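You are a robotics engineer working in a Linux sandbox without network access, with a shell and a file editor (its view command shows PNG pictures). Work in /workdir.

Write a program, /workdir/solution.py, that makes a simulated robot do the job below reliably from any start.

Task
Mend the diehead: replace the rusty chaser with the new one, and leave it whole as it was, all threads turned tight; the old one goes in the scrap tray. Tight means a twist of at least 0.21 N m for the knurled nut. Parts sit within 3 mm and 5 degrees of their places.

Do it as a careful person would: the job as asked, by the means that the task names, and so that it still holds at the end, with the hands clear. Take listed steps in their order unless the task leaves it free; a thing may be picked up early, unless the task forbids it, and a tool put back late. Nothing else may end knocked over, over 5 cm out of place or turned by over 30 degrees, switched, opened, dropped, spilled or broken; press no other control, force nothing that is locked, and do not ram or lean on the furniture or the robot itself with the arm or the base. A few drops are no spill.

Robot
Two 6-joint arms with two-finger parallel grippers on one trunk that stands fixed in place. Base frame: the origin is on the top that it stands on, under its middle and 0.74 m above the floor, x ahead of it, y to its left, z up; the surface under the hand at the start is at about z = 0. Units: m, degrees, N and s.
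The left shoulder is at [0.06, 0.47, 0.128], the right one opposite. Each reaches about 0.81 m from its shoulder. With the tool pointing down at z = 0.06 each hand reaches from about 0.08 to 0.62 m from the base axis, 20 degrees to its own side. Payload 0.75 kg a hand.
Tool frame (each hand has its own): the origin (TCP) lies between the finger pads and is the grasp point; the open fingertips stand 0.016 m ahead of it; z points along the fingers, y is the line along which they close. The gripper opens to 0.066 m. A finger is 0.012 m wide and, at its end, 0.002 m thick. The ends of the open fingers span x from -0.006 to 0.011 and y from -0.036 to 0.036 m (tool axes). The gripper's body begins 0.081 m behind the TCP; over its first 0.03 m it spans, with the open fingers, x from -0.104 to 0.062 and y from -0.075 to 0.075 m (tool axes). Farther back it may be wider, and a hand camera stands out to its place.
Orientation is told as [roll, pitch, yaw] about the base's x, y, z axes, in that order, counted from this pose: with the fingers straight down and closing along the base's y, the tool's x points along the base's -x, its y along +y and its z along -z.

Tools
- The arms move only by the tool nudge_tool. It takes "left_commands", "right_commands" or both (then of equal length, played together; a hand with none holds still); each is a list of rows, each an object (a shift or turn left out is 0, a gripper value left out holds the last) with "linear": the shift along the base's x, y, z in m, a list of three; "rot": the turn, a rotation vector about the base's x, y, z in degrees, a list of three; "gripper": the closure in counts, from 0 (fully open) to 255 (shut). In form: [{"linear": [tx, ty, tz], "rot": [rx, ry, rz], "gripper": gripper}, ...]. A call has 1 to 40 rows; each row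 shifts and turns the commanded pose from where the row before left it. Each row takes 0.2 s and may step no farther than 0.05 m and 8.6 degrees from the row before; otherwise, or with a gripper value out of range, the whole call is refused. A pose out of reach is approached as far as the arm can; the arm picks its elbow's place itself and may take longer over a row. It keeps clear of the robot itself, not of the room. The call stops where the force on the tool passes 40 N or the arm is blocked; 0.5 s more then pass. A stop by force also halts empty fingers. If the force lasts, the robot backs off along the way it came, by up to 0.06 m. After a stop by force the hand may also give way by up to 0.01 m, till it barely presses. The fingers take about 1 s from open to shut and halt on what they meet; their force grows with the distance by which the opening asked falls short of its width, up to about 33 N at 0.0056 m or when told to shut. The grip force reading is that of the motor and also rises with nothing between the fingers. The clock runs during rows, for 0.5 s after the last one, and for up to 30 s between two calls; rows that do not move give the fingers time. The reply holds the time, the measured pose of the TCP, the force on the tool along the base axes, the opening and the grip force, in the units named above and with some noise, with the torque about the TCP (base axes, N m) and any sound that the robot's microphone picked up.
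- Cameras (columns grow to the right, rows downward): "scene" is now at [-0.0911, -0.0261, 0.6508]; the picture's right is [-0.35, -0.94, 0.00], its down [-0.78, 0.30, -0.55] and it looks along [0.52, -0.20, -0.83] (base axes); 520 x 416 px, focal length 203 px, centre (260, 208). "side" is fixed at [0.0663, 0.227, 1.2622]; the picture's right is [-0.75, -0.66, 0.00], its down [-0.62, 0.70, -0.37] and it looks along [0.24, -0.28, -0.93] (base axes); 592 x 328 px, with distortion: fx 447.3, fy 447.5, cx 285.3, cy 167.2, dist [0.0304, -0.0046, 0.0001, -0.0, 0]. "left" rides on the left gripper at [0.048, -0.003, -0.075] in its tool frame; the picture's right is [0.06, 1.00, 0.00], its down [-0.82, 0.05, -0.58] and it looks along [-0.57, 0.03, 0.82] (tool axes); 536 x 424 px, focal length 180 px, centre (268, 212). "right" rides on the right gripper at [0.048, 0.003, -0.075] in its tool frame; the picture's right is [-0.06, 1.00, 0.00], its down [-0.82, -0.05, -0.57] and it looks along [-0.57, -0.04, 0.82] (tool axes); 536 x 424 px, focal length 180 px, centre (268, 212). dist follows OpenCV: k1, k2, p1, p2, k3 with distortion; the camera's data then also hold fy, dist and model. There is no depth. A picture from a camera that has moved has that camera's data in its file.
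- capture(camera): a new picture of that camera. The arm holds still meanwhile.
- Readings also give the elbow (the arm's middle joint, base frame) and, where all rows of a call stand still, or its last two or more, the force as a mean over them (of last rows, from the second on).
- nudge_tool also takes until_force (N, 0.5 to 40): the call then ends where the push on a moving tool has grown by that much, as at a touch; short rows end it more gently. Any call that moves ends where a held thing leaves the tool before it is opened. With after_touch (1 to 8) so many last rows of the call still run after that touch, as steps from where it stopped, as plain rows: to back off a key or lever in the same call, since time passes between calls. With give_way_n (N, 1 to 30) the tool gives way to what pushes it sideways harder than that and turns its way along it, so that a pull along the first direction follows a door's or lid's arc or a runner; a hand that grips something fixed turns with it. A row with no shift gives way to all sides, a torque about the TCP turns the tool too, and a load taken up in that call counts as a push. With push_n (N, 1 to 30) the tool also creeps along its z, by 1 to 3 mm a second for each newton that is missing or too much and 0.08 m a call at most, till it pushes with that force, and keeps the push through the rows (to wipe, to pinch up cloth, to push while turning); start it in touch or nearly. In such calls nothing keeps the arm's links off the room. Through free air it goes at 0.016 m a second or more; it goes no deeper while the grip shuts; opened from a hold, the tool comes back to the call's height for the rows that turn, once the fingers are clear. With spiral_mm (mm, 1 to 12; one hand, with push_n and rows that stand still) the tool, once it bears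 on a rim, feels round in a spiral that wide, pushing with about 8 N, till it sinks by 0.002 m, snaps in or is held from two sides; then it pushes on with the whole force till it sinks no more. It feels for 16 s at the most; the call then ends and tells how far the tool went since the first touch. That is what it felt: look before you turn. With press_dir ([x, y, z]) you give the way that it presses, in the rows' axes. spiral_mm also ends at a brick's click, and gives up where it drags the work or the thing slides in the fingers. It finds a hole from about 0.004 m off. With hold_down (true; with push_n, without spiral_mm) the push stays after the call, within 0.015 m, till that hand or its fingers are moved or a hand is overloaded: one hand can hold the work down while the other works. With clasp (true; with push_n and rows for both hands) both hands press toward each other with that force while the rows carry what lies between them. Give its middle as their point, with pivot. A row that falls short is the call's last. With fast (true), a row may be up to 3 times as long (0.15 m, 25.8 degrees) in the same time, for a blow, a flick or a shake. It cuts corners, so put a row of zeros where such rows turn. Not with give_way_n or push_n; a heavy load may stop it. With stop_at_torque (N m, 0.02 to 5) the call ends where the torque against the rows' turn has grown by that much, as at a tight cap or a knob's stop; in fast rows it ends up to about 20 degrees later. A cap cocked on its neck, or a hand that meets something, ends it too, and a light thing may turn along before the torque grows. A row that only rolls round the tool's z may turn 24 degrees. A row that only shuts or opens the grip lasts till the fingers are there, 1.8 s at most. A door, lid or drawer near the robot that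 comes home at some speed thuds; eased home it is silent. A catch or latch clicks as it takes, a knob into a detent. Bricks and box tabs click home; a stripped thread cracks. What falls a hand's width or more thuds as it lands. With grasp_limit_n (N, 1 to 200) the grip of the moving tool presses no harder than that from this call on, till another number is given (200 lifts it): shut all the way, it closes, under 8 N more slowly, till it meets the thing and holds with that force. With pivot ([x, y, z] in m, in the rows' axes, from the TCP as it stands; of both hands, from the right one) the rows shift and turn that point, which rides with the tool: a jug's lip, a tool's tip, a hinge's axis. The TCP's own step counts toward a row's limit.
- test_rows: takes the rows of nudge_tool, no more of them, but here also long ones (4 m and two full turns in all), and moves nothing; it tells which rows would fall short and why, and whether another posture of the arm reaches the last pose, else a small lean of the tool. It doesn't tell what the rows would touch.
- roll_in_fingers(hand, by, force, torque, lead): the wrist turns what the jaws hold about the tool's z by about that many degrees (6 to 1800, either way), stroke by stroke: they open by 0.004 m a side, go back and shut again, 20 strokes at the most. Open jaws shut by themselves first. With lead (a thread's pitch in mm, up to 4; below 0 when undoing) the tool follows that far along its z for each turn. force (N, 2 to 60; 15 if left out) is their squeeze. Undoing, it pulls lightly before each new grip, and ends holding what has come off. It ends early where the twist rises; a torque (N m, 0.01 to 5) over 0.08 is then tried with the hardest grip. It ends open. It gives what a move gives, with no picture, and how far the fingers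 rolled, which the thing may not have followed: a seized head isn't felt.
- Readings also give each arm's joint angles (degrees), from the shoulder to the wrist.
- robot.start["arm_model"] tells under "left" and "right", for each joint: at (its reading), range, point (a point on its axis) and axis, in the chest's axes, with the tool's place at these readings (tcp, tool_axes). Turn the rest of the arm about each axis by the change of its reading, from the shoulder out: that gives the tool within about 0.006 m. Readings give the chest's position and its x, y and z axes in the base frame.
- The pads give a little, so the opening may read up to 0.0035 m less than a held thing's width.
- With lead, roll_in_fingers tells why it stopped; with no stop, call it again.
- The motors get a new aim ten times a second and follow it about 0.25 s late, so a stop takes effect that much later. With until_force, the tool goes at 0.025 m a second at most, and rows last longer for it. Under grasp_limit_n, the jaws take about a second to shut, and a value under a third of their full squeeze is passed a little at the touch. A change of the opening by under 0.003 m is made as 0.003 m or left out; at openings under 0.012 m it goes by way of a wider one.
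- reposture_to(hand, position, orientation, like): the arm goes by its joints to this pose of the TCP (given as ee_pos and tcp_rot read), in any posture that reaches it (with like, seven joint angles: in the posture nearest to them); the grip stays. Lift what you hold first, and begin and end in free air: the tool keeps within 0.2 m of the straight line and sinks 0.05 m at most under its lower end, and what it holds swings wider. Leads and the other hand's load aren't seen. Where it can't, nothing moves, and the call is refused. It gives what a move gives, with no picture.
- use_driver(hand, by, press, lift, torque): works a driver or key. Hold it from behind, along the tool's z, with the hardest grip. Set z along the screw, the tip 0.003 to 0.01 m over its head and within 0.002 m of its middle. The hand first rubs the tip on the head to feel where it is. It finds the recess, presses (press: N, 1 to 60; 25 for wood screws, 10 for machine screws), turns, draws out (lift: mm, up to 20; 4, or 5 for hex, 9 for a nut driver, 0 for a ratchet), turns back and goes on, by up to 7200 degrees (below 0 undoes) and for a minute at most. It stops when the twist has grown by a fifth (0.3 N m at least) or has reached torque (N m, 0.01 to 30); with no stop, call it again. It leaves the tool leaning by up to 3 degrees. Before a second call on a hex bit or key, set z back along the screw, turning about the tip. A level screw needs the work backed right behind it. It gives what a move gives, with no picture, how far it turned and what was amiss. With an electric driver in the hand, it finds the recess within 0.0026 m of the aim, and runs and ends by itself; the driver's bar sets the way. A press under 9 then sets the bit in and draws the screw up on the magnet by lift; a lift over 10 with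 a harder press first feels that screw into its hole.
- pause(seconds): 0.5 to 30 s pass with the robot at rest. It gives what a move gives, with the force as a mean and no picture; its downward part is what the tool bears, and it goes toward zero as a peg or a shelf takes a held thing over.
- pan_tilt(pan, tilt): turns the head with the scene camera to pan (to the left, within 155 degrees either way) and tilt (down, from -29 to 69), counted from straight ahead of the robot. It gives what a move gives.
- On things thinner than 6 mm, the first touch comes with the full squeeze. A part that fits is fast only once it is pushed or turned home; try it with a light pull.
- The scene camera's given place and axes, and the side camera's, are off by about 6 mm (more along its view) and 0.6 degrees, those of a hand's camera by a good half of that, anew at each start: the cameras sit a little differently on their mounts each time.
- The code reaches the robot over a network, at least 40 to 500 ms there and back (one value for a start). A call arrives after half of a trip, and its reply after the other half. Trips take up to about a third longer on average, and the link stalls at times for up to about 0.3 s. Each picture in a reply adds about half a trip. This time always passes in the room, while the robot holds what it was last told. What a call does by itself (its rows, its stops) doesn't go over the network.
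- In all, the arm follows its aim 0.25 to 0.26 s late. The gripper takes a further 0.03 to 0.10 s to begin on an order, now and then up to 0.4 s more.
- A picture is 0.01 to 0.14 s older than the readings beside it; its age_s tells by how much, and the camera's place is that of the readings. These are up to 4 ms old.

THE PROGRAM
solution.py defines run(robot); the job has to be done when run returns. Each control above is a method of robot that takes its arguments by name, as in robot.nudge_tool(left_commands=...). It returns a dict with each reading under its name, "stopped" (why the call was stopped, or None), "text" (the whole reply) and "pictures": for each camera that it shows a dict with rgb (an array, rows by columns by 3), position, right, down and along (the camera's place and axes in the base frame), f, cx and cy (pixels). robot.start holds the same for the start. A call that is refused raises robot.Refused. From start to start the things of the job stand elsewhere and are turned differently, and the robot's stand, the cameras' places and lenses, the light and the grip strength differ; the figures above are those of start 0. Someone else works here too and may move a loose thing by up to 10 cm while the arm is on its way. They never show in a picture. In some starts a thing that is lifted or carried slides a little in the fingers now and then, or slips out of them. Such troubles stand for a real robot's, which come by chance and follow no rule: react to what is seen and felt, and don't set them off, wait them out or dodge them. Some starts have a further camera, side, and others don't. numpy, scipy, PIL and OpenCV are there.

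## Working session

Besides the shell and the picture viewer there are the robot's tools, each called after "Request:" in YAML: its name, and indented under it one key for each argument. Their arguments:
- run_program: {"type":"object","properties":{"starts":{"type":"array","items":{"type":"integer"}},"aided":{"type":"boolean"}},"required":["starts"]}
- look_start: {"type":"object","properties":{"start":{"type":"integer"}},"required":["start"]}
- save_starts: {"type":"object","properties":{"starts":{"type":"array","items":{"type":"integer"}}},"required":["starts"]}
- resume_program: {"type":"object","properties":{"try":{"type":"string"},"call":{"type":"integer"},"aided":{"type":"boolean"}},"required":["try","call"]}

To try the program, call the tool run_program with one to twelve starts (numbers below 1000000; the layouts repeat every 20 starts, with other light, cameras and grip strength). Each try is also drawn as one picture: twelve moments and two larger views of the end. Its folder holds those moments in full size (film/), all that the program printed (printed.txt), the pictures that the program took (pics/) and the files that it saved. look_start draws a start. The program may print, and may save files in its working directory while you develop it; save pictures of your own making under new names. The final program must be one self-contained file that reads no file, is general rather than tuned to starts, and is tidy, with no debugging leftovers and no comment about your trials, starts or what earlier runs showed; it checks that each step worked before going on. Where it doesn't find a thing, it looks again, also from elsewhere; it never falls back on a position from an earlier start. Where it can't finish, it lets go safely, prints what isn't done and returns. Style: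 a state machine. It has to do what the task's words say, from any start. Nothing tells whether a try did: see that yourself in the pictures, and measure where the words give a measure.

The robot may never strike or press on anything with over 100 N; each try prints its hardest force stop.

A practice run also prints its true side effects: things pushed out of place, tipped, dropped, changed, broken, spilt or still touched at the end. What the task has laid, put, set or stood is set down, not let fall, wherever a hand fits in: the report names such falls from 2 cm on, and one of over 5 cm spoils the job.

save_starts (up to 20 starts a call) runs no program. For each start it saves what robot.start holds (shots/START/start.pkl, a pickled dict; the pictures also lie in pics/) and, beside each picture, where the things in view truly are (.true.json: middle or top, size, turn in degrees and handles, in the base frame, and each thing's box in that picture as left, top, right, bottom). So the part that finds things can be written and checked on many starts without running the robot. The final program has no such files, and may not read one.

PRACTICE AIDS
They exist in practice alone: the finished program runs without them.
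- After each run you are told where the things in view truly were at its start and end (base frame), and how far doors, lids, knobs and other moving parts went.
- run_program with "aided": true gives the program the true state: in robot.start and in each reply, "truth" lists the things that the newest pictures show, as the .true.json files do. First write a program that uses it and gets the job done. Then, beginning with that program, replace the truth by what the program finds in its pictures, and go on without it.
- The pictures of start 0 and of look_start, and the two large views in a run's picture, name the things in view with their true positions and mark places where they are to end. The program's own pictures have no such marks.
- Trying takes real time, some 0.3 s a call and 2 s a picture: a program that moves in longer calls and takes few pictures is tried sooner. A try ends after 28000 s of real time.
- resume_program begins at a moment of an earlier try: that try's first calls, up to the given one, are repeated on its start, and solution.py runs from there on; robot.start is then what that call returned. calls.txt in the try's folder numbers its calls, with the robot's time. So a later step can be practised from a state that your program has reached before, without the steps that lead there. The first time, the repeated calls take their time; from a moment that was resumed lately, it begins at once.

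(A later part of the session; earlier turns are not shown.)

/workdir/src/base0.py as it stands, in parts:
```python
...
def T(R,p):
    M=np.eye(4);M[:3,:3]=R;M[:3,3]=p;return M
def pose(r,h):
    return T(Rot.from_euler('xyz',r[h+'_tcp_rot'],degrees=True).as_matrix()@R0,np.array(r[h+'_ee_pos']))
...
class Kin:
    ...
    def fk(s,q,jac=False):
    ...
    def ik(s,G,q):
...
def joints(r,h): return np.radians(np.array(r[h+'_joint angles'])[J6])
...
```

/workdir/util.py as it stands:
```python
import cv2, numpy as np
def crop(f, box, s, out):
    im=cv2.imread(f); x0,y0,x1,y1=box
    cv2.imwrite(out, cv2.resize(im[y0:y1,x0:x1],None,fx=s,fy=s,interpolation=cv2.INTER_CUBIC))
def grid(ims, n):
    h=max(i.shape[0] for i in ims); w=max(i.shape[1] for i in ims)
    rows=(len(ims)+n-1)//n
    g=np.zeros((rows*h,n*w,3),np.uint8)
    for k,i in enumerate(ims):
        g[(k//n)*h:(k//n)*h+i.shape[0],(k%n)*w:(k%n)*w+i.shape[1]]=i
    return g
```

```bash
cd /workdir; cat > an1.py <<'E'
import sys; exec(open('src/base0.py').read())
run=sys.argv[1]
log=pickle.load(open(f'runs/{run}/log.pkl','rb'))
st=log[0][1]
K={h:Kin(st,h) for h in('left','right')}
for e in log[1:]:
    if e[0]=='move' and e[1]==sys.argv[2]:
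        h=e[1];r=e[3]
        q=joints(r,h); M=K[h].fk(q); Mm=pose(r,h)
        qm=K[h].ik(Mm,q)
        qc=K[h].ik(e[2],q)
        print('%6.1f'%r['t'],np.round(np.degrees(q),1),'c-q',np.round(np.degrees(qc-q),2),'dp',np.round((e[2]-Mm)[:3,3]*1000,1),'fk',np.round((M-Mm)[:3,3]*1000,1),r[h+'_contact_force'])
E
python3 an1.py 003_start0 right | cut -c1-190
```

```text
   4.1 [50.1 21.1 66.6  0.  92.7 50.2] c-q [ 0.23  0.43 -0.93  0.03  0.13  0.08] dp [0.4 3.6 0.7] fk [-0.1 -0.  -0.7] [-3.7, -2.9, -0.9]
   5.6 [50.1 21.3 76.5  0.  81.8 50.2] c-q [ 0.23  0.85 -0.32  0.03 -0.11  0.07] dp [-0.1  3.  -5. ] fk [0.1 0.3 0.3] [0.5, 0.3, 1.6]
   7.0 [50.1 21.5 76.6  0.1 81.8 50.2] c-q [ 0.23  0.65 -0.42 -0.07 -0.11  0.07] dp [ 0.2  2.8 -3.2] fk [-0.   0.  -0.1] [-1.4, -0.4, -0.2]
   8.3 [50.1 21.5 76.8  0.1 81.3 50.2] c-q [ 0.23  0.65 -0.62 -0.07  0.39  0.07] dp [-0.3  2.4 -2.3] fk [ 0.   0.3 -0.2] [0.7, 0.5, 1.2]
   9.7 [50.1 21.5 76.8  0.1 81.4 50.2] c-q [ 0.23  0.65 -0.62 -0.07  0.29  0.07] dp [ 0.1  2.5 -2.3] fk [ 0.2  0.1 -0.2] [-1.0, -0.1, 0.0]
  11.0 [50.1 21.5 76.8  0.  81.4 50.3] c-q [ 0.23  0.65 -0.62  0.03  0.29 -0.03] dp [-0.   2.6 -2.3] fk [ 0.4  0.  -0.2] [-0.1, -0.2, 0.3]
  12.4 [50.1 21.5 76.8  0.1 81.5 50.2] c-q [ 0.23  0.65 -0.62 -0.07  0.19  0.07] dp [ 0.6  2.7 -2.3] fk [ 0.5  0.1 -0.2] [-1.0, -0.5, 0.0]
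  14.4 [50.2 21.5 76.8  0.2 81.5 50.3] c-q [ 0.13  0.65 -0.62 -0.17  0.19 -0.03] dp [ 1.2  1.7 -1.8] fk [ 0.2 -0.2  0.3] [0.1, 0.5, 1.7]
  16.1 [50.1 21.7 76.8  0.4 81.6 20.4] c-q [ 0.23  0.46 -0.63 -0.38  0.11 -0.12] dp [ 1.5  2.2 -0.4] fk [0.4 0.  0.1] [-1.8, -1.9, -0.1]
  17.9 [50.  22.  76.7  0.8 81.7 -9.8] c-q [ 0.34  0.16 -0.53 -0.81  0.01  0.09] dp [2.  1.4 1. ] fk [ 0.5 -0.3 -0.4] [-2.7, -2.6, -1.6]
  19.6 [ 50.   22.5  76.    1.   82.7 -40.1] c-q [ 0.34 -0.34  0.17 -1.03 -1.    0.4 ] dp [2.2 1.7 1.2] fk [-0.1  0.2 -0.6] [-2.3, -1.8, 0.0]
  21.8 [50.  22.5 76.   0.9 82.2  4.4] c-q [ 0.33 -0.34  0.17 -0.9  -0.49  0.88] dp [0.6 0.4 1.2] fk [-0.3 -0.  -0.6] [0.7, 0.4, 0.6]
  24.0 [50.2 22.5 76.9  0.  81.1 50. ] c-q [ 0.13 -0.35 -0.72  0.03  0.59  0.27] dp [0.2 1.3 6.3] fk [ 0.5 -0.2 -0.2] [2.3, 1.3, 0.5]
  25.8 [50.4 22.5 76.9 -0.4 81.4 80.4] c-q [-0.08 -0.35 -0.7   0.45  0.26 -0.13] dp [1.1 2.1 6.2] fk [ 0.5 -0.1 -0.3] [0.7, 0.6, -0.9]
  27.5 [ 50.5  22.5  76.8  -0.7  81.7 110.3] c-q [-0.18 -0.36 -0.59  0.74 -0.06 -0.03] dp [1.  3.  5.7] fk [ 0.2  0.2 -0.3] [-2.6, -2.2, -0.9]
  29.3 [ 50.5  22.5  76.1  -0.7  82.6 140.4] c-q [-0.17 -0.37  0.12  0.73 -0.99 -0.12] dp [0.9 2.8 1.7] fk [-0.  -0.1 -0.6] [-1.8, -2.7, -0.9]
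  31.4 [50.6 22.5 76.2 -0.7 81.8 96.2] c-q [-0.28 -0.36  0.    0.75 -0.15 -0.93] dp [0.5 0.4 2.5] fk [ 0.5 -0.1 -0.4] [1.5, 2.2, 1.6]
  33.6 [50.3 22.5 76.8  0.1 81.2 50.6] c-q [ 0.03 -0.35 -0.62 -0.07  0.49 -0.33] dp [0.9 0.3 5.2] fk [ 0.3 -0.4 -0.8] [2.6, 1.9, -0.4]
  34.7 [50.3 22.5 76.8  0.1 81.2 50.5] c-q [-0.12 -0.15 -0.93 -0.07  0.6  -0.37] dp [2.4 0.3 5.2] fk [ 0.3 -0.4 -0.8] [0.3, 2.0, 0.5]
  35.6 [50.1 22.5 76.8  0.1 81.2 50.3] c-q [-0.06  0.05 -1.24 -0.07  0.72 -0.31] dp [2.4 1.2 5.7] fk [ 0.1 -0.5 -0.3] [-0.7, -1.5, 0.1]
  36.8 [50.1 22.5 76.8  0.1 81.1 50.2] c-q [-0.2   0.25 -1.55 -0.07  0.93 -0.35] dp [3.6 1.2 5.5] fk [-0.  -0.2 -0.5] [-2.5, -1.5, -1.3]
  37.9 [49.9 22.5 76.4  0.1 81.2 50.1] c-q [-0.14  0.45 -1.46 -0.07  0.95 -0.39] dp [3.2 1.3 3.5] fk [ 0.2 -0.1 -0.4] [-1.9, -2.2, -1.9]
  39.0 [49.8 22.5 76.1  0.2 81.3 49.9] c-q [-0.18  0.65 -1.48 -0.17  0.96 -0.33] dp [3.4 1.4 1.7] fk [-0.1  0.4 -0.7] [-2.3, -3.4, -1.1]
  39.9 [49.8 22.5 76.1  0.2 81.3 49.9] c-q [-0.04  0.45 -1.16 -0.17  0.85 -0.19] dp [1.9 1.4 1.7] fk [-0.1  0.4 -0.7] [-2.2, -3.3, -0.2]
  40.8 [49.8 22.5 76.1  0.1 81.3 49.9] c-q [ 0.1   0.25 -0.85 -0.07  0.73 -0.05] dp [0.4 1.4 1.7] fk [ 0.1  0.2 -0.7] [-1.2, -0.4, 0.6]
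  41.7 [49.8 22.5 76.4  0.1 81.3 50. ] c-q [ 0.24  0.05 -0.84 -0.07  0.62 -0.01] dp [-0.   1.8  3.4] fk [ 0.4 -0.4 -0.5] [1.0, 1.8, 1.3]
  42.6 [50.  22.5 76.6  0.1 81.2 50.1] c-q [ 0.18 -0.15 -0.73 -0.07  0.6   0.03] dp [0.4 1.5 4.7] fk [ 0.7 -0.1 -0.3] [2.1, 2.3, 0.1]
  43.5 [50.2 22.5 76.8  0.1 81.2 50.3] c-q [ 0.13 -0.35 -0.62 -0.07  0.49 -0.03] dp [0.6 1.2 5.6] fk [ 0.6  0.  -0.4] [2.1, 3.6, 0.8]
  44.4 [50.3 22.5 76.9  0.1 81.2 50.4] c-q [ 0.17 -0.54 -0.41 -0.06  0.38  0.01] dp [-0.2  1.4  6.1] fk [ 0.4  0.4 -0.4] [3.2, 3.3, -0.1]
  45.2 [50.4 22.5 77.6  0.1 80.9 50.5] c-q [ 0.21 -0.73 -0.81 -0.06  0.57  0.06] dp [0.1 1.6 9.7] fk [ 0.3 -0.4 -0.4] [3.2, 3.8, 1.1]
  46.4 [50.5 22.4 77.6  0.1 80.9 50.6] c-q [ 0.25 -0.83 -0.51 -0.06  0.46  0.1 ] dp [-0.9  1.3  9.1] fk [ 0.2 -0.2 -0.2] [3.5, 4.4, 0.1]
  47.2 [50.7 22.3 77.9  0.1 80.7 50.8] c-q [ 0.2  -0.92 -0.51 -0.06  0.56  0.05] dp [-0.5  1.2  9.8] fk [ 0.5  0.2 -0.2] [3.1, 4.3, 0.6]
  48.4 [50.7 22.3 77.9  0.1 80.7 50.8] c-q [ 0.05 -0.73 -0.81 -0.06  0.66 -0.1 ] dp [1.  1.2 9.8] fk [ 0.5  0.2 -0.2] [0.7, 1.6, -0.7]
  49.3 [50.7 22.3 77.9  0.1 80.7 50.8] c-q [-0.09 -0.53 -1.11 -0.06  0.77 -0.24] dp [2.5 1.2 9.8] fk [ 0.5  0.2 -0.2] [-0.2, -0.9, -2.3]
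  50.4 [50.6 22.3 77.8  0.1 80.7 50.8] c-q [-0.13 -0.34 -1.31 -0.06  0.88 -0.39] dp [3.3 0.9 9.2] fk [ 0.7 -0.3 -0.3] [-1.0, -0.4, -2.9]
  51.3 [50.5 22.3 77.6  0.1 80.8 50.6] c-q [-0.17 -0.15 -1.42 -0.07  0.89 -0.33] dp [3.  1.2 8. ] fk [-0.2 -0.1 -0.5] [-1.6, -1.8, -1.8]
  52.2 [50.5 22.3 77.3  0.1 80.8 50.6] c-q [-0.06  0.09 -1.49 -0.07  1.03 -0.21] dp [2.4 1.8 6.5] fk [ 0.1  0.  -0.5] [-1.6, -2.9, -1.0]
  53.3 [50.5 22.3 76.9  0.1 81.  50.6] c-q [ 0.06  0.33 -1.46 -0.06  0.96 -0.09] dp [1.7 2.6 4.5] fk [ 0.   0.1 -0.4] [-1.4, -2.4, -1.7]
  54.2 [50.5 22.3 76.3  0.1 81.3 50.6] c-q [ 0.18  0.57 -1.24 -0.06  0.8   0.02] dp [0.6 2.8 1.5] fk [-0.1  0.  -0.3] [-3.0, -3.7, -0.5]
  55.3 [50.6 22.4 76.   0.1 81.4 50.8] c-q [ 0.19  0.71 -1.32 -0.06  0.84 -0.06] dp [1.  3.  1.2] fk [ 0.3 -0.   0.2] [-2.2, -4.3, -1.8]
  56.5 [50.7 22.8 75.4  0.1 81.6 50.9] c-q [ 0.21  0.55 -1.1  -0.06  0.78 -0.05] dp [0.7 2.4 1. ] fk [ 0.6 -0.1 -0.2] [-2.3, -2.2, -1.8]
  57.4 [50.7 22.8 75.4  0.1 81.6 50.9] c-q [ 0.09  0.31 -0.72 -0.06  0.64 -0.16] dp [0.6 0.8 0.9] fk [ 0.5 -0.2 -0.3] [-0.6, -0.5, 0.4]
  58.2 [50.7 22.8 75.5  0.1 81.6 50.9] c-q [-0.02  0.07 -0.44 -0.06  0.5  -0.28] dp [ 0.8 -0.4  1.3] fk [ 0.4 -0.2 -0.4] [1.0, 1.9, 0.3]
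  59.1 [50.7 22.8 75.9  0.1 81.6 50.8] c-q [-0.14 -0.17 -0.46 -0.06  0.36 -0.29] dp [ 1.7 -0.4  3.4] fk [ 0.2 -0.1 -0.4] [2.8, 2.7, 0.1]
  60.0 [50.6 22.8 76.1  0.1 81.5 50.7] c-q [-0.16 -0.41 -0.29 -0.07  0.33 -0.31] dp [ 1.4 -0.9  4.5] fk [ 0.2  0.  -0.3] [1.8, 1.9, 0.8]
  60.9 [50.5 22.8 76.6  0.1 81.4 50.6] c-q [-0.17 -0.65 -0.42 -0.07  0.29 -0.33] dp [ 1.8 -0.4  7.3] fk [ 0.1  0.1 -0.1] [3.0, 3.8, 0.4]
  61.8 [50.3 22.8 76.9  0.1 81.2 50.4] c-q [-0.09 -0.88 -0.35 -0.07  0.36 -0.25] dp [ 0.9 -0.3  8.7] fk [ 0.1  0.2 -0.2] [3.1, 3.6, 0.7]
  62.6 [50.2 22.6 77.3  0.1 81.  50.3] c-q [-0.11 -0.92 -0.38 -0.07  0.43 -0.27] dp [ 1.1 -0.2  9.2] fk [ 0.2  0.5 -0.2] [3.2, 3.7, -0.1]
  63.5 [50.1 22.3 77.7  0.1 81.  50.2] c-q [-0.13 -0.85 -0.42 -0.07  0.3  -0.28] dp [ 1.3 -0.3  8.4] fk [-0.1  0.  -0.6] [2.8, 4.1, -0.4]
  64.4 [49.9 22.1 78.1  0.1 80.8 50. ] c-q [-0.05 -0.88 -0.46 -0.07  0.37 -0.2 ] dp [ 0.8 -0.1  8.9] fk [-0.1 -0.2 -0.5] [3.4, 3.8, 0.1]
  65.3 [49.9 22.1 78.1  0.1 80.8 50. ] c-q [ 0.07 -0.65 -0.82 -0.07  0.5  -0.08] dp [0.9 1.4 9. ] fk [ 0.  -0.2 -0.4] [1.4, 1.8, 0.3]
  66.5 [49.9 22.1 78.   0.1 80.8 50. ] c-q [ 0.19 -0.42 -1.08 -0.07  0.63  0.03] dp [0.7 2.7 8.6] fk [ 0.1 -0.  -0.3] [-0.6, -1.5, -1.9]
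  67.3 [50.  22.1 77.6  0.1 80.8 50.1] c-q [ 0.21 -0.18 -1.05 -0.07  0.76  0.05] dp [0.7 2.5 6.7] fk [ 0.6  0.1 -0.2] [-1.1, -0.8, -2.1]
  68.2 [50.1 22.1 77.4  0.1 80.9 50.2] c-q [ 0.23  0.05 -1.22 -0.07  0.79  0.07] dp [0.6 2.9 5.4] fk [ 0.2 -0.  -0.5] [-1.9, -2.9, -1.9]
  69.1 [50.1 22.1 77.3  0.1 81.1 50.2] c-q [ 0.23  0.01 -1.34 -0.07  0.86  0.07] dp [1.  3.1 6.4] fk [ 0.5 -0.  -0.4] [-2.1, -1.4, -1.2]
  70.0 [50.1 22.1 77.1  0.1 81.4 50.3] c-q [ 0.23 -0.03 -1.36 -0.07  0.82 -0.03] dp [1.2 2.8 6.9] fk [ 0.6 -0.5 -0.4] [-0.5, -1.8, -1.9]
  70.9 [50.1 22.1 77.   0.1 81.5 50.3] c-q [ 0.23 -0.07 -1.48 -0.07  0.99 -0.03] dp [1.3 3.1 7.7] fk [ 0.7 -0.1 -0.6] [-1.6, -0.5, -1.0]
  71.8 [50.2 22.1 76.7  0.1 81.9 50.3] c-q [ 0.13 -0.11 -1.41 -0.07  0.85 -0.03] dp [1.3 2.6 7.7] fk [ 0.  -0.2 -0.5] [-0.7, -0.9, -0.5]
  72.6 [50.2 22.1 76.3  0.1 82.2 50.3] c-q [ 0.13 -0.15 -1.24 -0.07  0.82 -0.03] dp [0.7 2.4 6.9] fk [-0.2  0.1 -0.8] [-1.1, -2.3, -1.6]
  73.5 [50.2 22.1 76.3  0.1 82.2 50.3] c-q [ 0.13 -0.11 -1.01 -0.07  0.55 -0.03] dp [0.8 2.2 5.4] fk [-0.1 -0.1 -0.8] [-0.5, -2.1, -0.7]
  74.4 [50.2 22.1 76.3  0.1 82.2 50.3] c-q [ 0.13 -0.07 -0.78 -0.07  0.29 -0.03] dp [1.  2.1 3.9] fk [ 0.1 -0.2 -0.8] [-0.1, -0.2, 0.1]
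  75.3 [50.2 22.1 76.3  0.1 82.  50.4] c-q [ 0.13 -0.03 -0.56 -0.07  0.22 -0.13] dp [0.7 1.2 2.4] fk [ 0.3 -0.5 -0.8] [1.4, 1.6, 0.1]
  76.1 [50.2 22.1 76.3  0.1 81.6 50.4] c-q [ 0.13  0.01 -0.34 -0.07  0.36 -0.13] dp [0.2 0.4 1.2] fk [ 0.7 -0.3 -0.5] [1.8, 2.2, 1.4]
  77.0 [50.2 22.1 76.6  0.1 81.3 50.4] c-q [ 0.13  0.05 -0.42 -0.07  0.39 -0.13] dp [0.4 0.7 1.3] fk [ 0.7 -0.1 -0.4] [2.1, 1.8, 1.0]
  77.9 [50.2 22.1 76.8  0.1 81.  50.4] c-q [ 0.13  0.1  -0.4  -0.07  0.43 -0.13] dp [0.2 0.7 1. ] fk [ 0.7  0.  -0.3] [1.9, 1.4, 1.4]
  79.0 [50.2 22.1 77.1  0.1 80.8 50.4] c-q [ 0.13  0.15 -0.48 -0.07  0.36 -0.13] dp [-0.   0.7  0.4] fk [ 0.1 -0.4 -0.9] [1.8, 1.3, 0.8]
  79.9 [50.2 22.1 77.4  0.1 80.4 50.4] c-q [ 0.13  0.2  -0.57 -0.06  0.5  -0.13] dp [0.2 0.8 0.8] fk [ 0.3 -0.3 -0.6] [1.2, 1.8, 0.8]
  81.0 [50.2 22.1 77.5  0.1 80.3 50.4] c-q [ 0.13  0.25 -0.46 -0.06  0.34 -0.13] dp [0.3 1.  0.1] fk [ 0.4 -0.1 -0.3] [0.3, 0.6, 1.3]
  81.9 [50.2 22.1 77.5  0.1 80.3 50.4] c-q [ 0.13  0.2  -0.67 -0.06  0.6  -0.13] dp [0.3 1.1 1.8] fk [ 0.4 -0.  -0.1] [0.3, 1.9, 0.2]
  82.8 [50.2 22.1 77.5  0.1 80.3 50.4] c-q [ 0.13  0.15 -0.88 -0.07  0.86 -0.13] dp [0.3 1.1 3.3] fk [ 0.4 -0.  -0.1] [0.2, 1.3, -0.7]
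  84.0 [50.2 22.1 77.5  0.1 80.6 50.4] c-q [ 0.13  0.1  -1.1  -0.07  0.83 -0.13] dp [1.2 1.9 4.6] fk [ 0.6 -0.  -0.3] [-0.5, -1.9, -1.1]
  84.9 [50.2 22.1 77.5  0.1 80.7 50.4] c-q [ 0.13  0.05 -1.32 -0.07  0.99 -0.13] dp [1.5 2.2 6.1] fk [ 0.7 -0.  -0.3] [-0.2, -0.5, -0.1]
  88.0 [ 53.6   3.   99.   -8.9  78.6 135.3] c-q [-0.34 -1.12  0.84  0.77 -0.79 -0.04] dp [-1.6 -0.9  2.1] fk [ 0.   0.5 -0.4] [1.9, 3.2, 0.1]
  91.7 [ 48.1   1.9 103.5   0.8  70.6  17. ] c-q [ 0.21  0.56 -0.41 -0.43 -0.43  0.13] dp [ 2.8  2.7 -1.7] fk [ 0.3  0.  -0.3] [-1.4, -2.2, -0.8]
  94.0 [ 62.4  15.2  82.9  -7.2  83.2 -13.7] c-q [ 0.43  0.15 -0.24 -1.16 -0.52  0.54] dp [2.  2.4 0.1] fk [-0.1 -0.1 -0.5] [-1.4, -2.2, -1.2]
  95.4 [ 56.6  19.7  74.3  -2.1  88.2 -32.3] c-q [ 0.24 -0.26  0.35 -0.47 -1.02  0.1 ] dp [0.9 1.9 0.1] fk [-0.   0.  -0.1] [-2.0, -4.4, -0.5]
  97.3 [44.1 19.6 73.8  0.6 89.2 -7.7] c-q [ 0.32 -1.42 -0.24 -0.73 -0.32  0.63] dp [ 0.4  0.6 12. ] fk [-0.2  0.1 -0.3] [0.6, 0.1, -1.9]
  99.0 [50.5  8.5 89.8  7.9 74.1  6.9] c-q [ 0.19 -0.98  0.17 -0.32 -0.43  0.36] dp [-0.4  0.   6. ] fk [-0.   0.  -0.4] [2.4, 2.4, 1.0]
 101.3 [ 48.8  38.1  50.5   1.8 104.2 -32.3] c-q [ 0.52  0.13 -0.56 -0.88 -0.33  0.01] dp [0.9 3.  0.8] fk [ 0.1 -0.2 -0.3] [-3.6, -3.8, -0.9]
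 105.6 [ 61.6  11.3  83.4  -3.2  80.5 110. ] c-q [-0.44 -0.95  0.15  0.7  -0.36 -0.44] dp [ 0.3 -0.4  6.2] fk [-0.2  0.4 -0.1] [3.2, 4.3, 1.2]
 109.8 [ 49.8  23.1  71.5   2.5  85.5 -27.9] c-q [ 0.47  0.52 -0.69 -1.3  -0.55  0.43] dp [ 3.4  3.4 -0.8] fk [-0.2  0.1  0. ] [-2.7, -3.3, -1.6]
 114.9 [ 54.8  10.8  87.3   9.3  86.  140.4] c-q [-0.13 -0.94  0.48  0.87 -1.15 -0.15] dp [-0.9  2.4  4. ] fk [-0.   0.1 -0.4] [2.4, 3.4, 1.0]
 116.7 [ 42.7  16.8  74.3   9.5  93.5 120.6] c-q [-0.14  0.85 -1.21  0.8  -0.22 -0.38] dp [ 3.4  5.3 -0.6] fk [ 0.1 -0.  -0.6] [-3.5, -2.9, -1.4]
 118.8 [ 54.8   6.8  88.   -5.5  86.1 101.6] c-q [-0.25 -0.49 -0.    0.56 -0.7  -0.27] dp [0.7 1.4 3.2] fk [-0.2 -0.1 -0. ] [1.5, 3.1, 1.4]
 121.4 [43.5 15.2 85.4 -2.4 83.6 33.9] c-q [ 0.09  0.97 -1.43 -0.15  0.09  0.21] dp [ 4.8  5.  -0.2] fk [ 0.3  0.5 -0.2] [-1.7, -2.6, -0.3]
 122.7 [46.2 21.  75.2  1.2 90.4 23.3] c-q [ 0.47  1.08 -1.98 -0.2   0.86  0.42] dp [1.5 6.2 0.8] fk [-0.2  0.2 -0.7] [-2.6, -1.8, -0.8]
 124.3 [50.2 21.2 62.4  0.3 96.6 49.9] c-q [ 0.13  0.73 -1.19 -0.27  0.29  0.38] dp [2.6 2.5 0.5] fk [ 0.4 -0.3  0.2] [-2.5, -3.3, -1.2]
 126.7 [ 45.  -16.8 103.1   0.3  93.7  44.9] c-q [ 0.01 -0.21  0.54 -0.27 -0.31  0.06] dp [-0.3 -1.6 -1.9] fk [-0.2 -0.2 -0. ] [1.4, 1.5, 1.7]
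```

```bash
cd /workdir; cat > vis0.py <<'E'
exec(open('src/base0.py').read())
import cv2
from scipy.ndimage import map_coordinates
def campose(p):
    R=np.array([p['right'],p['down'],p['along']]).T
    return T(Rot.from_matrix(R).as_matrix(),p['position'])
def proj(C,X,f=179.9,cx=267.5,cy=211.5):
    Y=(X-C[:3,3])@C[:3,:3]
    return np.c_[f*Y[:,0]/Y[:,2]+cx,f*Y[:,1]/Y[:,2]+cy]
def circ(c,r,z,n):
    a=np.linspace(0,2*np.pi,n,endpoint=False)
    u=np.c_[np.cos(a),np.sin(a),0*a]
    return np.array([c[0],c[1],z])+r*u,u
def sq(hw,z,n):
    P_=[];N=[]
    for k in range(4):
        u=np.array([np.cos(k*np.pi/2),np.sin(k*np.pi/2),0]);t=np.array([-u[1],u[0],0])
        s=np.linspace(-0.9,0.9,n)[:,None]*hw
        P_.append(u*hw+s*t+[0,0,z]);N.append(np.tile(u,(n,1)))
    return np.vstack(P_),np.vstack(N)
E
cat > t1.py <<'E'
exec(open('vis0.py').read())
from util import *
log=pickle.load(open('runs/003_start0/log.pkl','rb'))
caps=[e for e in log if e[0]=='cap']
print(len(caps))
ims=[]
for i in (1,6,10,14):
    e=caps[i];p=e[2]['pictures'][e[1]]
    im=cv2.resize(p['rgb'][:,:,::-1],None,fx=3,fy=3,interpolation=cv2.INTER_CUBIC)
    C=campose(p);o=np.array([0.357,-0.067,0])
    for X_,_ in [circ((0,0),0.058,0.066,90),circ((0,0),0.025,0.091,60),circ((0,0.045),0.0145,0.106,30),circ((0,-0.045),0.0145,0.106,30),sq(0.07,0.008,20)]:
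        for u in proj(C,X_+o): cv2.circle(im,tuple(np.round((u+.5)*3-.5).astype(int)),1,(255,255,0),-1)
    ims.append(im[:800,400:1200])
cv2.imwrite('v/a.png',grid(ims,2))
E
python3 t1.py
```

```text
91
```

View /workdir/v/a.png

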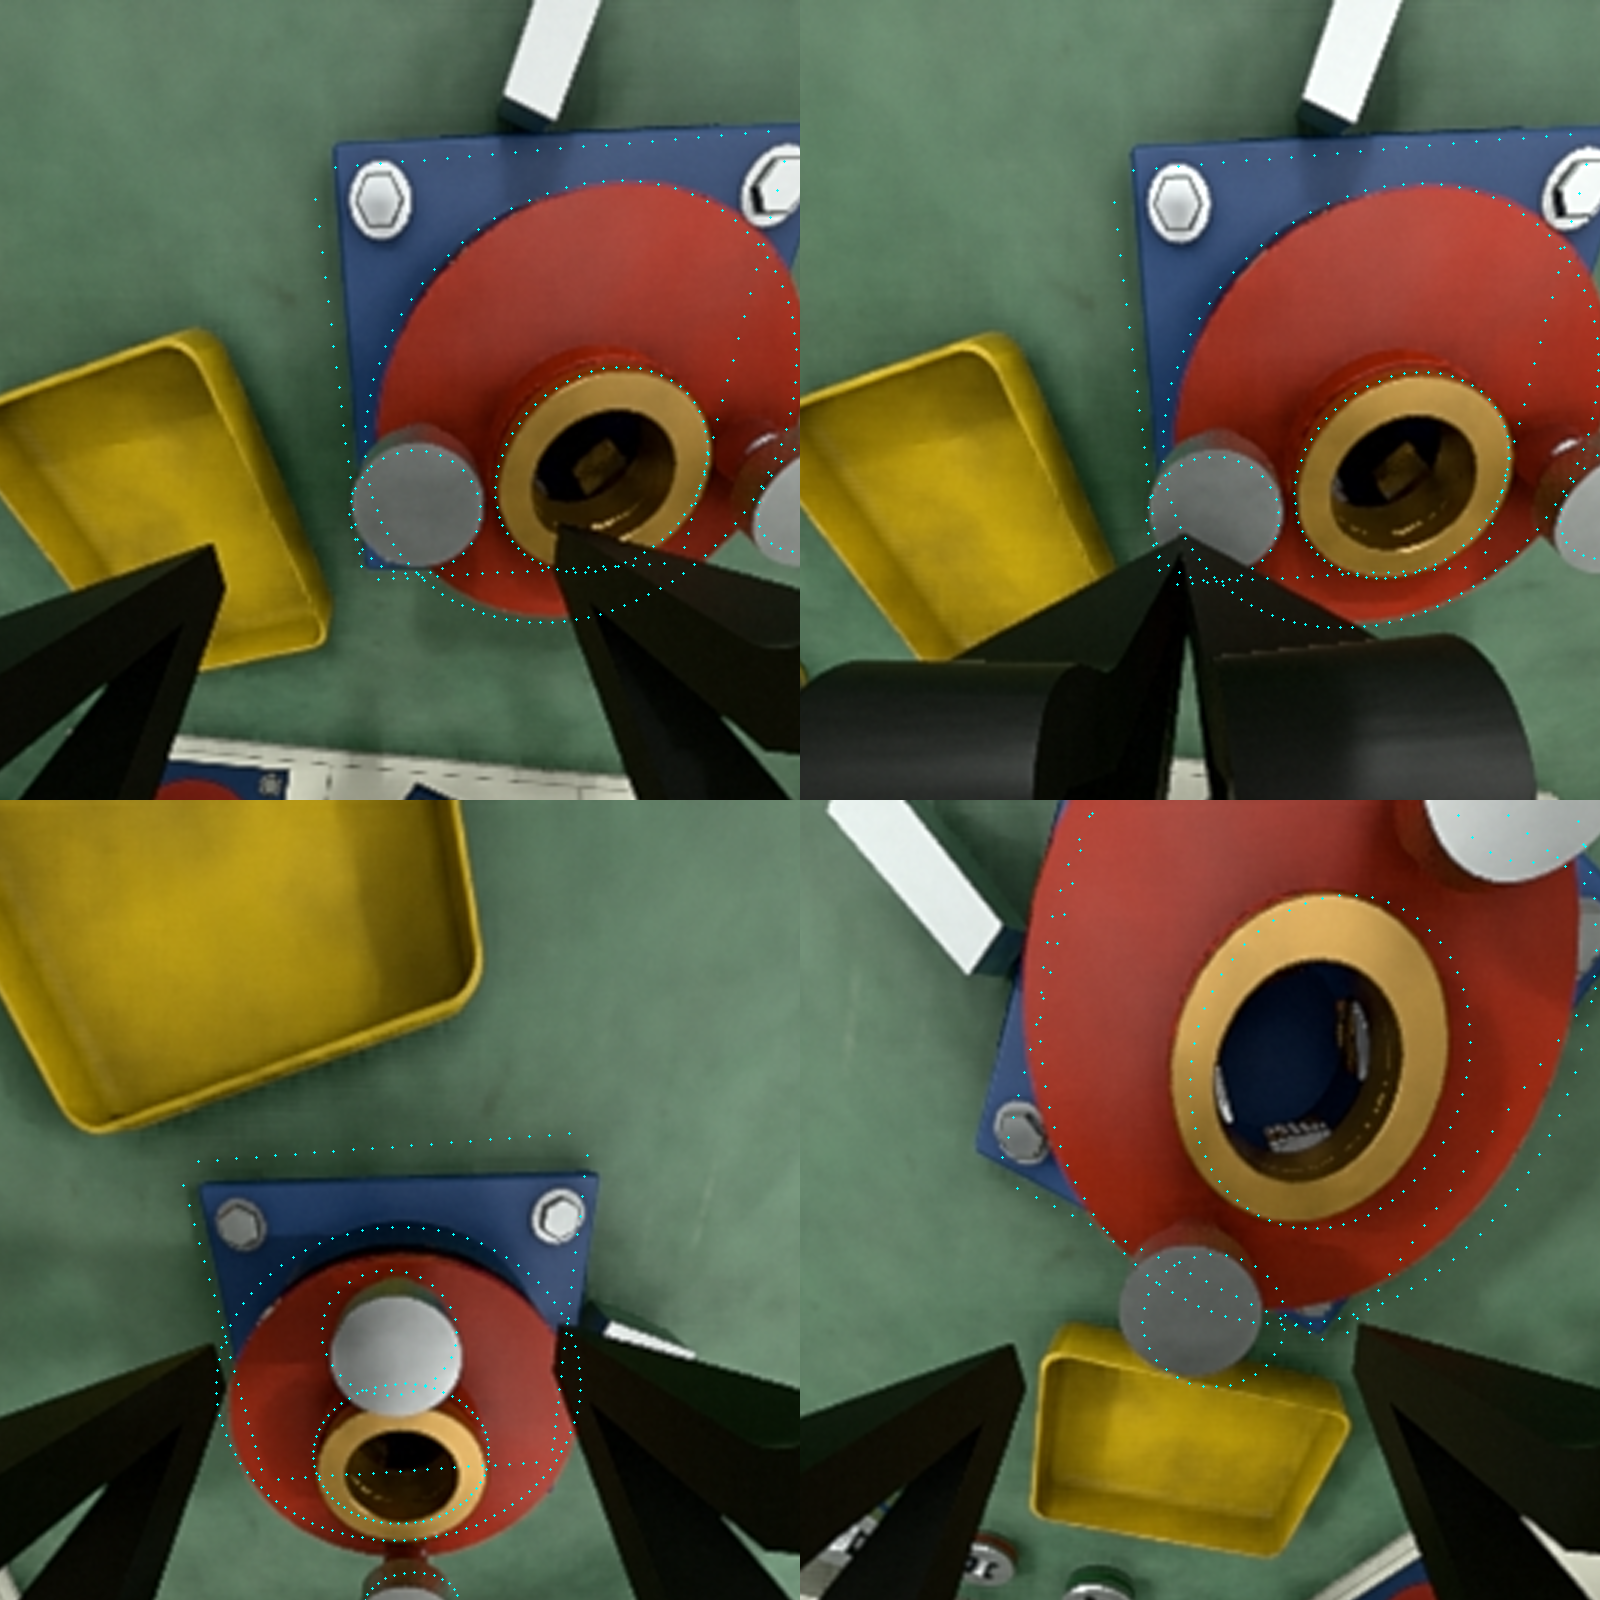

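```bash
cd /workdir; cat > vis1.py <<'E'
exec(open('vis0.py').read())
def inv(M): return T(M[:3,:3].T,-M[:3,:3].T@M[:3,3])
def app(M,X): return X@M[:3,:3].T+M[:3,3]
def step(x,a,b): return np.clip((x-a)/(b-a),0,1)
def normalise(rgb):
    im=rgb.astype(np.float32)
    r,g,b=im[::3,::3].reshape(-1,3).T
    m=(g>1.12*r)&(g>1.03*b)&(g>50)&(r>0.55*g)&(b>0.55*g)
    if m.sum()<200: return im
    med=np.array([np.median(c[m]) for c in (r,g,b)])
    return im*(np.array([95,130,103])/med).astype(np.float32)
def member(kind,c):
    r,g,b=c[...,0],c[...,1],c[...,2]; s=r+g+b+20
    if kind=='red': return step((r-1.55*g)/s,-0.03,0.06)*step(r,25,45)
    if kind=='blue': return step((b-np.maximum(g,r))/s,0.02,0.08)
    if kind=='brass': return step((g-b)/s,0.05,0.1)*step((r-g)/s,0.0,0.04)*step(g/(r+1),0.45,0.6)*step(s,150,230)
    if kind=='grey': return step(-(np.abs(r-g)+np.abs(g-b))/s,-0.09,-0.045)*step(s,150,230)
    if kind=='dark': return step(-s,-130,-80)
def hidden(cam,X,cyls):
    h=np.zeros(len(X),bool); d=cam-X
    for cx,cy,r,z0,z1 in cyls:
        o=X[:,:2]-[cx,cy]; a=(d[:,:2]**2).sum(1)+1e-12; b=(o*d[:,:2]).sum(1); c=(o**2).sum(1)-r*r
        disc=b*b-a*c; sq_=np.sqrt(np.maximum(disc,0))
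        t0=np.maximum((-b-sq_)/a,(z0-X[:,2])/d[:,2]); t1=np.minimum((-b+sq_)/a,(z1-X[:,2])/d[:,2])
        h|=(disc>0)&(t1>np.maximum(t0,0.012))
    return h
G=dict(pw=0.07,pz=0.008,cr=0.058,cz0=0.060,cz1=0.066,gr=0.025,gi=0.016,gz=0.091,nr=0.0145,nz=0.106,ny=0.045,pwx=0.07)
def model(G,cam):
    E=[]
    X,N=sq(1,0,24); X=X*[G['pwx'],G['pw'],1]
    X[:,2]=np.where(((cam-X)*N).sum(1)>0,0,G['pz']); E.append((X,N,'blue'))
    X,N=circ((0,0),G['cr'],0,100); X[:,2]=np.where(((cam-X)*N).sum(1)>0,G['cz0'],G['cz1']); E.append((X,N,'red'))
    X,N=circ((0,0),G['gr'],G['gz'],50); E.append((X,N,'brass'))
    X,N=circ((0,0),G['gi'],G['gz'],36); E.append((X,-N,'brass'))
    for s in(-1,1):
        X,N=circ((0,s*G['ny']),G['nr'],G['nz'],36); E.append((X,N,'grey'))
    return np.vstack([e[0] for e in E]),np.vstack([e[1] for e in E]),np.concatenate([[e[2]]*len(e[0]) for e in E])
CY=[(0,0,0.057,0.008,0.066),(0,0,0.025,0.06,0.091),(0,0.045,0.015,0.09,0.106),(0,-0.045,0.015,0.09,0.106),(0,0.045,0.009,0.06,0.1),(0,-0.045,0.009,0.06,0.1)]
def search(im,u,n,kinds,L):
    s=np.arange(-L-4,L+4.01,0.5)
    pts=(u[:,None]+s[None,:,None]*n[:,None]).astype(np.float32)
    prof=cv2.remap(im,pts[...,0],pts[...,1],cv2.INTER_LINEAR,borderMode=cv2.BORDER_REPLICATE)
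    mem=np.zeros(prof.shape[:2])
    for k in set(kinds): mem[kinds==k]=member(k,prof[kinds==k])
    def win(A,a,b):
        m=len(s); return np.mean([A[:,8+k:m-8+k] for k in range(a,b+1)],axis=0)
    ins=win(mem,-6,-2); out=win(mem,2,6)
    grad=np.linalg.norm(win(prof,1,2)-win(prof,-2,-1),axis=2)
    darkout=win(member('dark',prof),3,8)
    sc=ins*(1-out*np.where(kinds=='grey',0.4,0.95)[:,None])*np.minimum(grad,60)**.5*(1+grad/500)*(grad>8)
    ss=s[8:-8]
    sc=sc*np.exp(-0.5*(ss/(L*0.8))**2)
    k=sc.argmax(1); i=np.arange(len(u)); best=sc[i,k]
    w=prof[i[:,None],k[:,None]+8+np.arange(-5,6)]
    a=w[:,:2].mean(1); b=w[:,-2:].mean(1); d=b-a
    fr=np.clip(((w-a[:,None])*d[:,None]).sum(2)/((d*d).sum(1)[:,None]+1e-6),0,1)
    off=ss[k]+0.5*(5.5-fr.sum(1))
    q=u+off[:,None]*n
    ok=(best>1.0)&(q.min(1)>4)&(q[:,0]<im.shape[1]-5)&(q[:,1]<im.shape[0]-5)&((darkout[i,k]<0.5)|(kinds=='brass'))
    return off,ok
def twist(C,x):
    return T(Rot.from_rotvec(x[3:]).as_matrix()@C[:3,:3],C[:3,3]+x[:3])
def measure(im,C,L,G=G):
    X,N,K=model(G,C[:3,3])
    u=proj(C,X); t=proj(C,X+1e-4*np.cross([0,0,1],N))-u; n=np.c_[t[:,1],-t[:,0]]; n/=np.linalg.norm(n,axis=1)[:,None]
    n*=np.sign(((proj(C,X+1e-4*N)-u)*n).sum(1))[:,None]
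    vis=~hidden(C[:3,3],X+0.001*np.where((K=='brass')[:,None],0,N),CY)|(K=='grey')
    off,ok=search(im,u,n,K,L)
    return np.flatnonzero(ok&vis),u+off[:,None]*n,n,K
def fit(im,C0,G=G):
    C=C0.copy()
    for L in (24,24,16,10,6,3,2,2):
        idx,q,n,K=measure(im,C,L,G)
        if L>8: idx=idx[K[idx]!='grey']
        X=model(G,C[:3,3])[0][idx];q=q[idx];n=n[idx]
        for it in range(4):
            r=((proj(C,X)-q)*n).sum(1)
            J=np.array([(((proj(twist(C,e*1e-6),X)-q)*n).sum(1)-r)/1e-6 for e in np.eye(6)]).T
            sg=max(0.4,L/4/(1+it*.5)); w=1/(1+(r/sg)**2)/sg**2
            x0=np.r_[C[:3,3]-C0[:3,3],Rot.from_matrix(C[:3,:3]@C0[:3,:3].T).as_rotvec()]
            Pr=np.diag(1/np.array([0.01]*3+[0.05]*3)**2)*4
            C=twist(C,-np.linalg.solve(J.T@(w[:,None]*J)+Pr,J.T@(w*r)+Pr@x0))
    return C,idx,q,n,r
E
cat > t2.py <<'E'
exec(open('vis1.py').read())
from util import *
from scipy.optimize import least_squares
D=[]
for run,o in (('003_start0',[0.357,-0.067,0]),('003_start5',[0.307,0.033,0])):
    log=pickle.load(open(f'runs/{run}/log.pkl','rb'))
    for e in log:
        if e[0]!='cap': continue
        p=e[2]['pictures'][e[1]]
        C=campose(p);C[:3,3]-=o
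        D.append(dict(run=run,h=e[1],r=e[3],C0=C,im=normalise(p['rgb']),o=o,C=C))
keys=['pw','pwx','pz','cr','cz0','cz1','gr','gi','gz','nr']
for rnd in range(3):
    H=np.zeros((len(keys),)*2);g=np.zeros(len(keys));rs=[]
    for d in D:
        C,idx,q,n,r=fit(d['im'],d['C0'],G); d['C']=C;d['q']=q;d['res']=r
        f=lambda C,G:((proj(C,model(G,d['C'][:3,3])[0][idx])-q)*n).sum(1)
        r=f(C,G); w=1/(1+(r/.4)**2)
        Jc=np.array([(f(twist(C,e*1e-6),G)-r)/1e-6 for e in np.eye(6)]).T
        Jg=np.array([(f(C,{**G,k:G[k]+1e-6})-r)/1e-6 for k in keys]).T
        Jg=Jg-Jc@np.linalg.solve(Jc.T@(w[:,None]*Jc),Jc.T@(w[:,None]*Jg))
        if np.median(abs(r))<0.8: H+=Jg.T@(w[:,None]*Jg);g+=Jg.T@(w*r)
        rs.append((len(r),np.median(abs(r))))
    dx=-np.linalg.solve(H+np.eye(len(keys))*1e6,g)
    for k,v in zip(keys,dx): G[k]+=v
    print({k:round(float(v)*1000,2) for k,v in G.items()},np.percentile(rs,[0,50,90,100],axis=0).T)
pickle.dump([{k:v for k,v in d.items() if k!='im'} for d in D],open('D.pkl','wb'))
ims=[]
for i in (1,10,14,40,70,130):
    d=D[i]
    im=cv2.resize(np.clip(d['im'][:,:,::-1],0,255).astype(np.uint8),None,fx=2.5,fy=2.5,interpolation=cv2.INTER_CUBIC)
    for u in proj(d['C'],model(G,d['C'][:3,3])[0]): cv2.circle(im,tuple(np.round((u+.5)*2.5-.5).astype(int)),1,(255,255,0),-1)
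    for u in d['q']: cv2.circle(im,tuple(np.round((u+.5)*2.5-.5).astype(int)),1,(255,0,255),-1)
    ims.append(im[:620,300:1100])
cv2.imwrite('v/a.png',grid(ims,2))
E
time python3 t2.py
```

```text
{'pw': 71.35, 'pz': 8.49, 'cr': 58.14, 'cz0': 59.94, 'cz1': 65.26, 'gr': 25.04, 'gi': 16.75, 'gz': 90.66, 'nr': 14.87, 'nz': 106.0, 'ny': 45.0, 'pwx': 71.28} [[ 33.     230.     261.     291.    ]
 [  0.0981   0.4205   0.579    0.8359]]
{'pw': 71.7, 'pz': 9.26, 'cr': 58.14, 'cz0': 60.68, 'cz1': 65.09, 'gr': 25.04, 'gi': 16.95, 'gz': 90.63, 'nr': 14.97, 'nz': 106.0, 'ny': 45.0, 'pwx': 71.58} [[ 33.     233.     259.8    291.    ]
 [  0.1132   0.2259   0.2717   0.3005]]
{'pw': 71.81, 'pz': 9.25, 'cr': 58.13, 'cz0': 60.88, 'cz1': 65.07, 'gr': 25.03, 'gi': 17.01, 'gz': 90.66, 'nr': 14.99, 'nz': 106.0, 'ny': 45.0, 'pwx': 71.71} [[ 33.     232.5    259.8    292.    ]
 [  0.0907   0.1517   0.1768   0.2453]]
real	0m24.636s
user	0m23.741s
sys	0m0.750s
```

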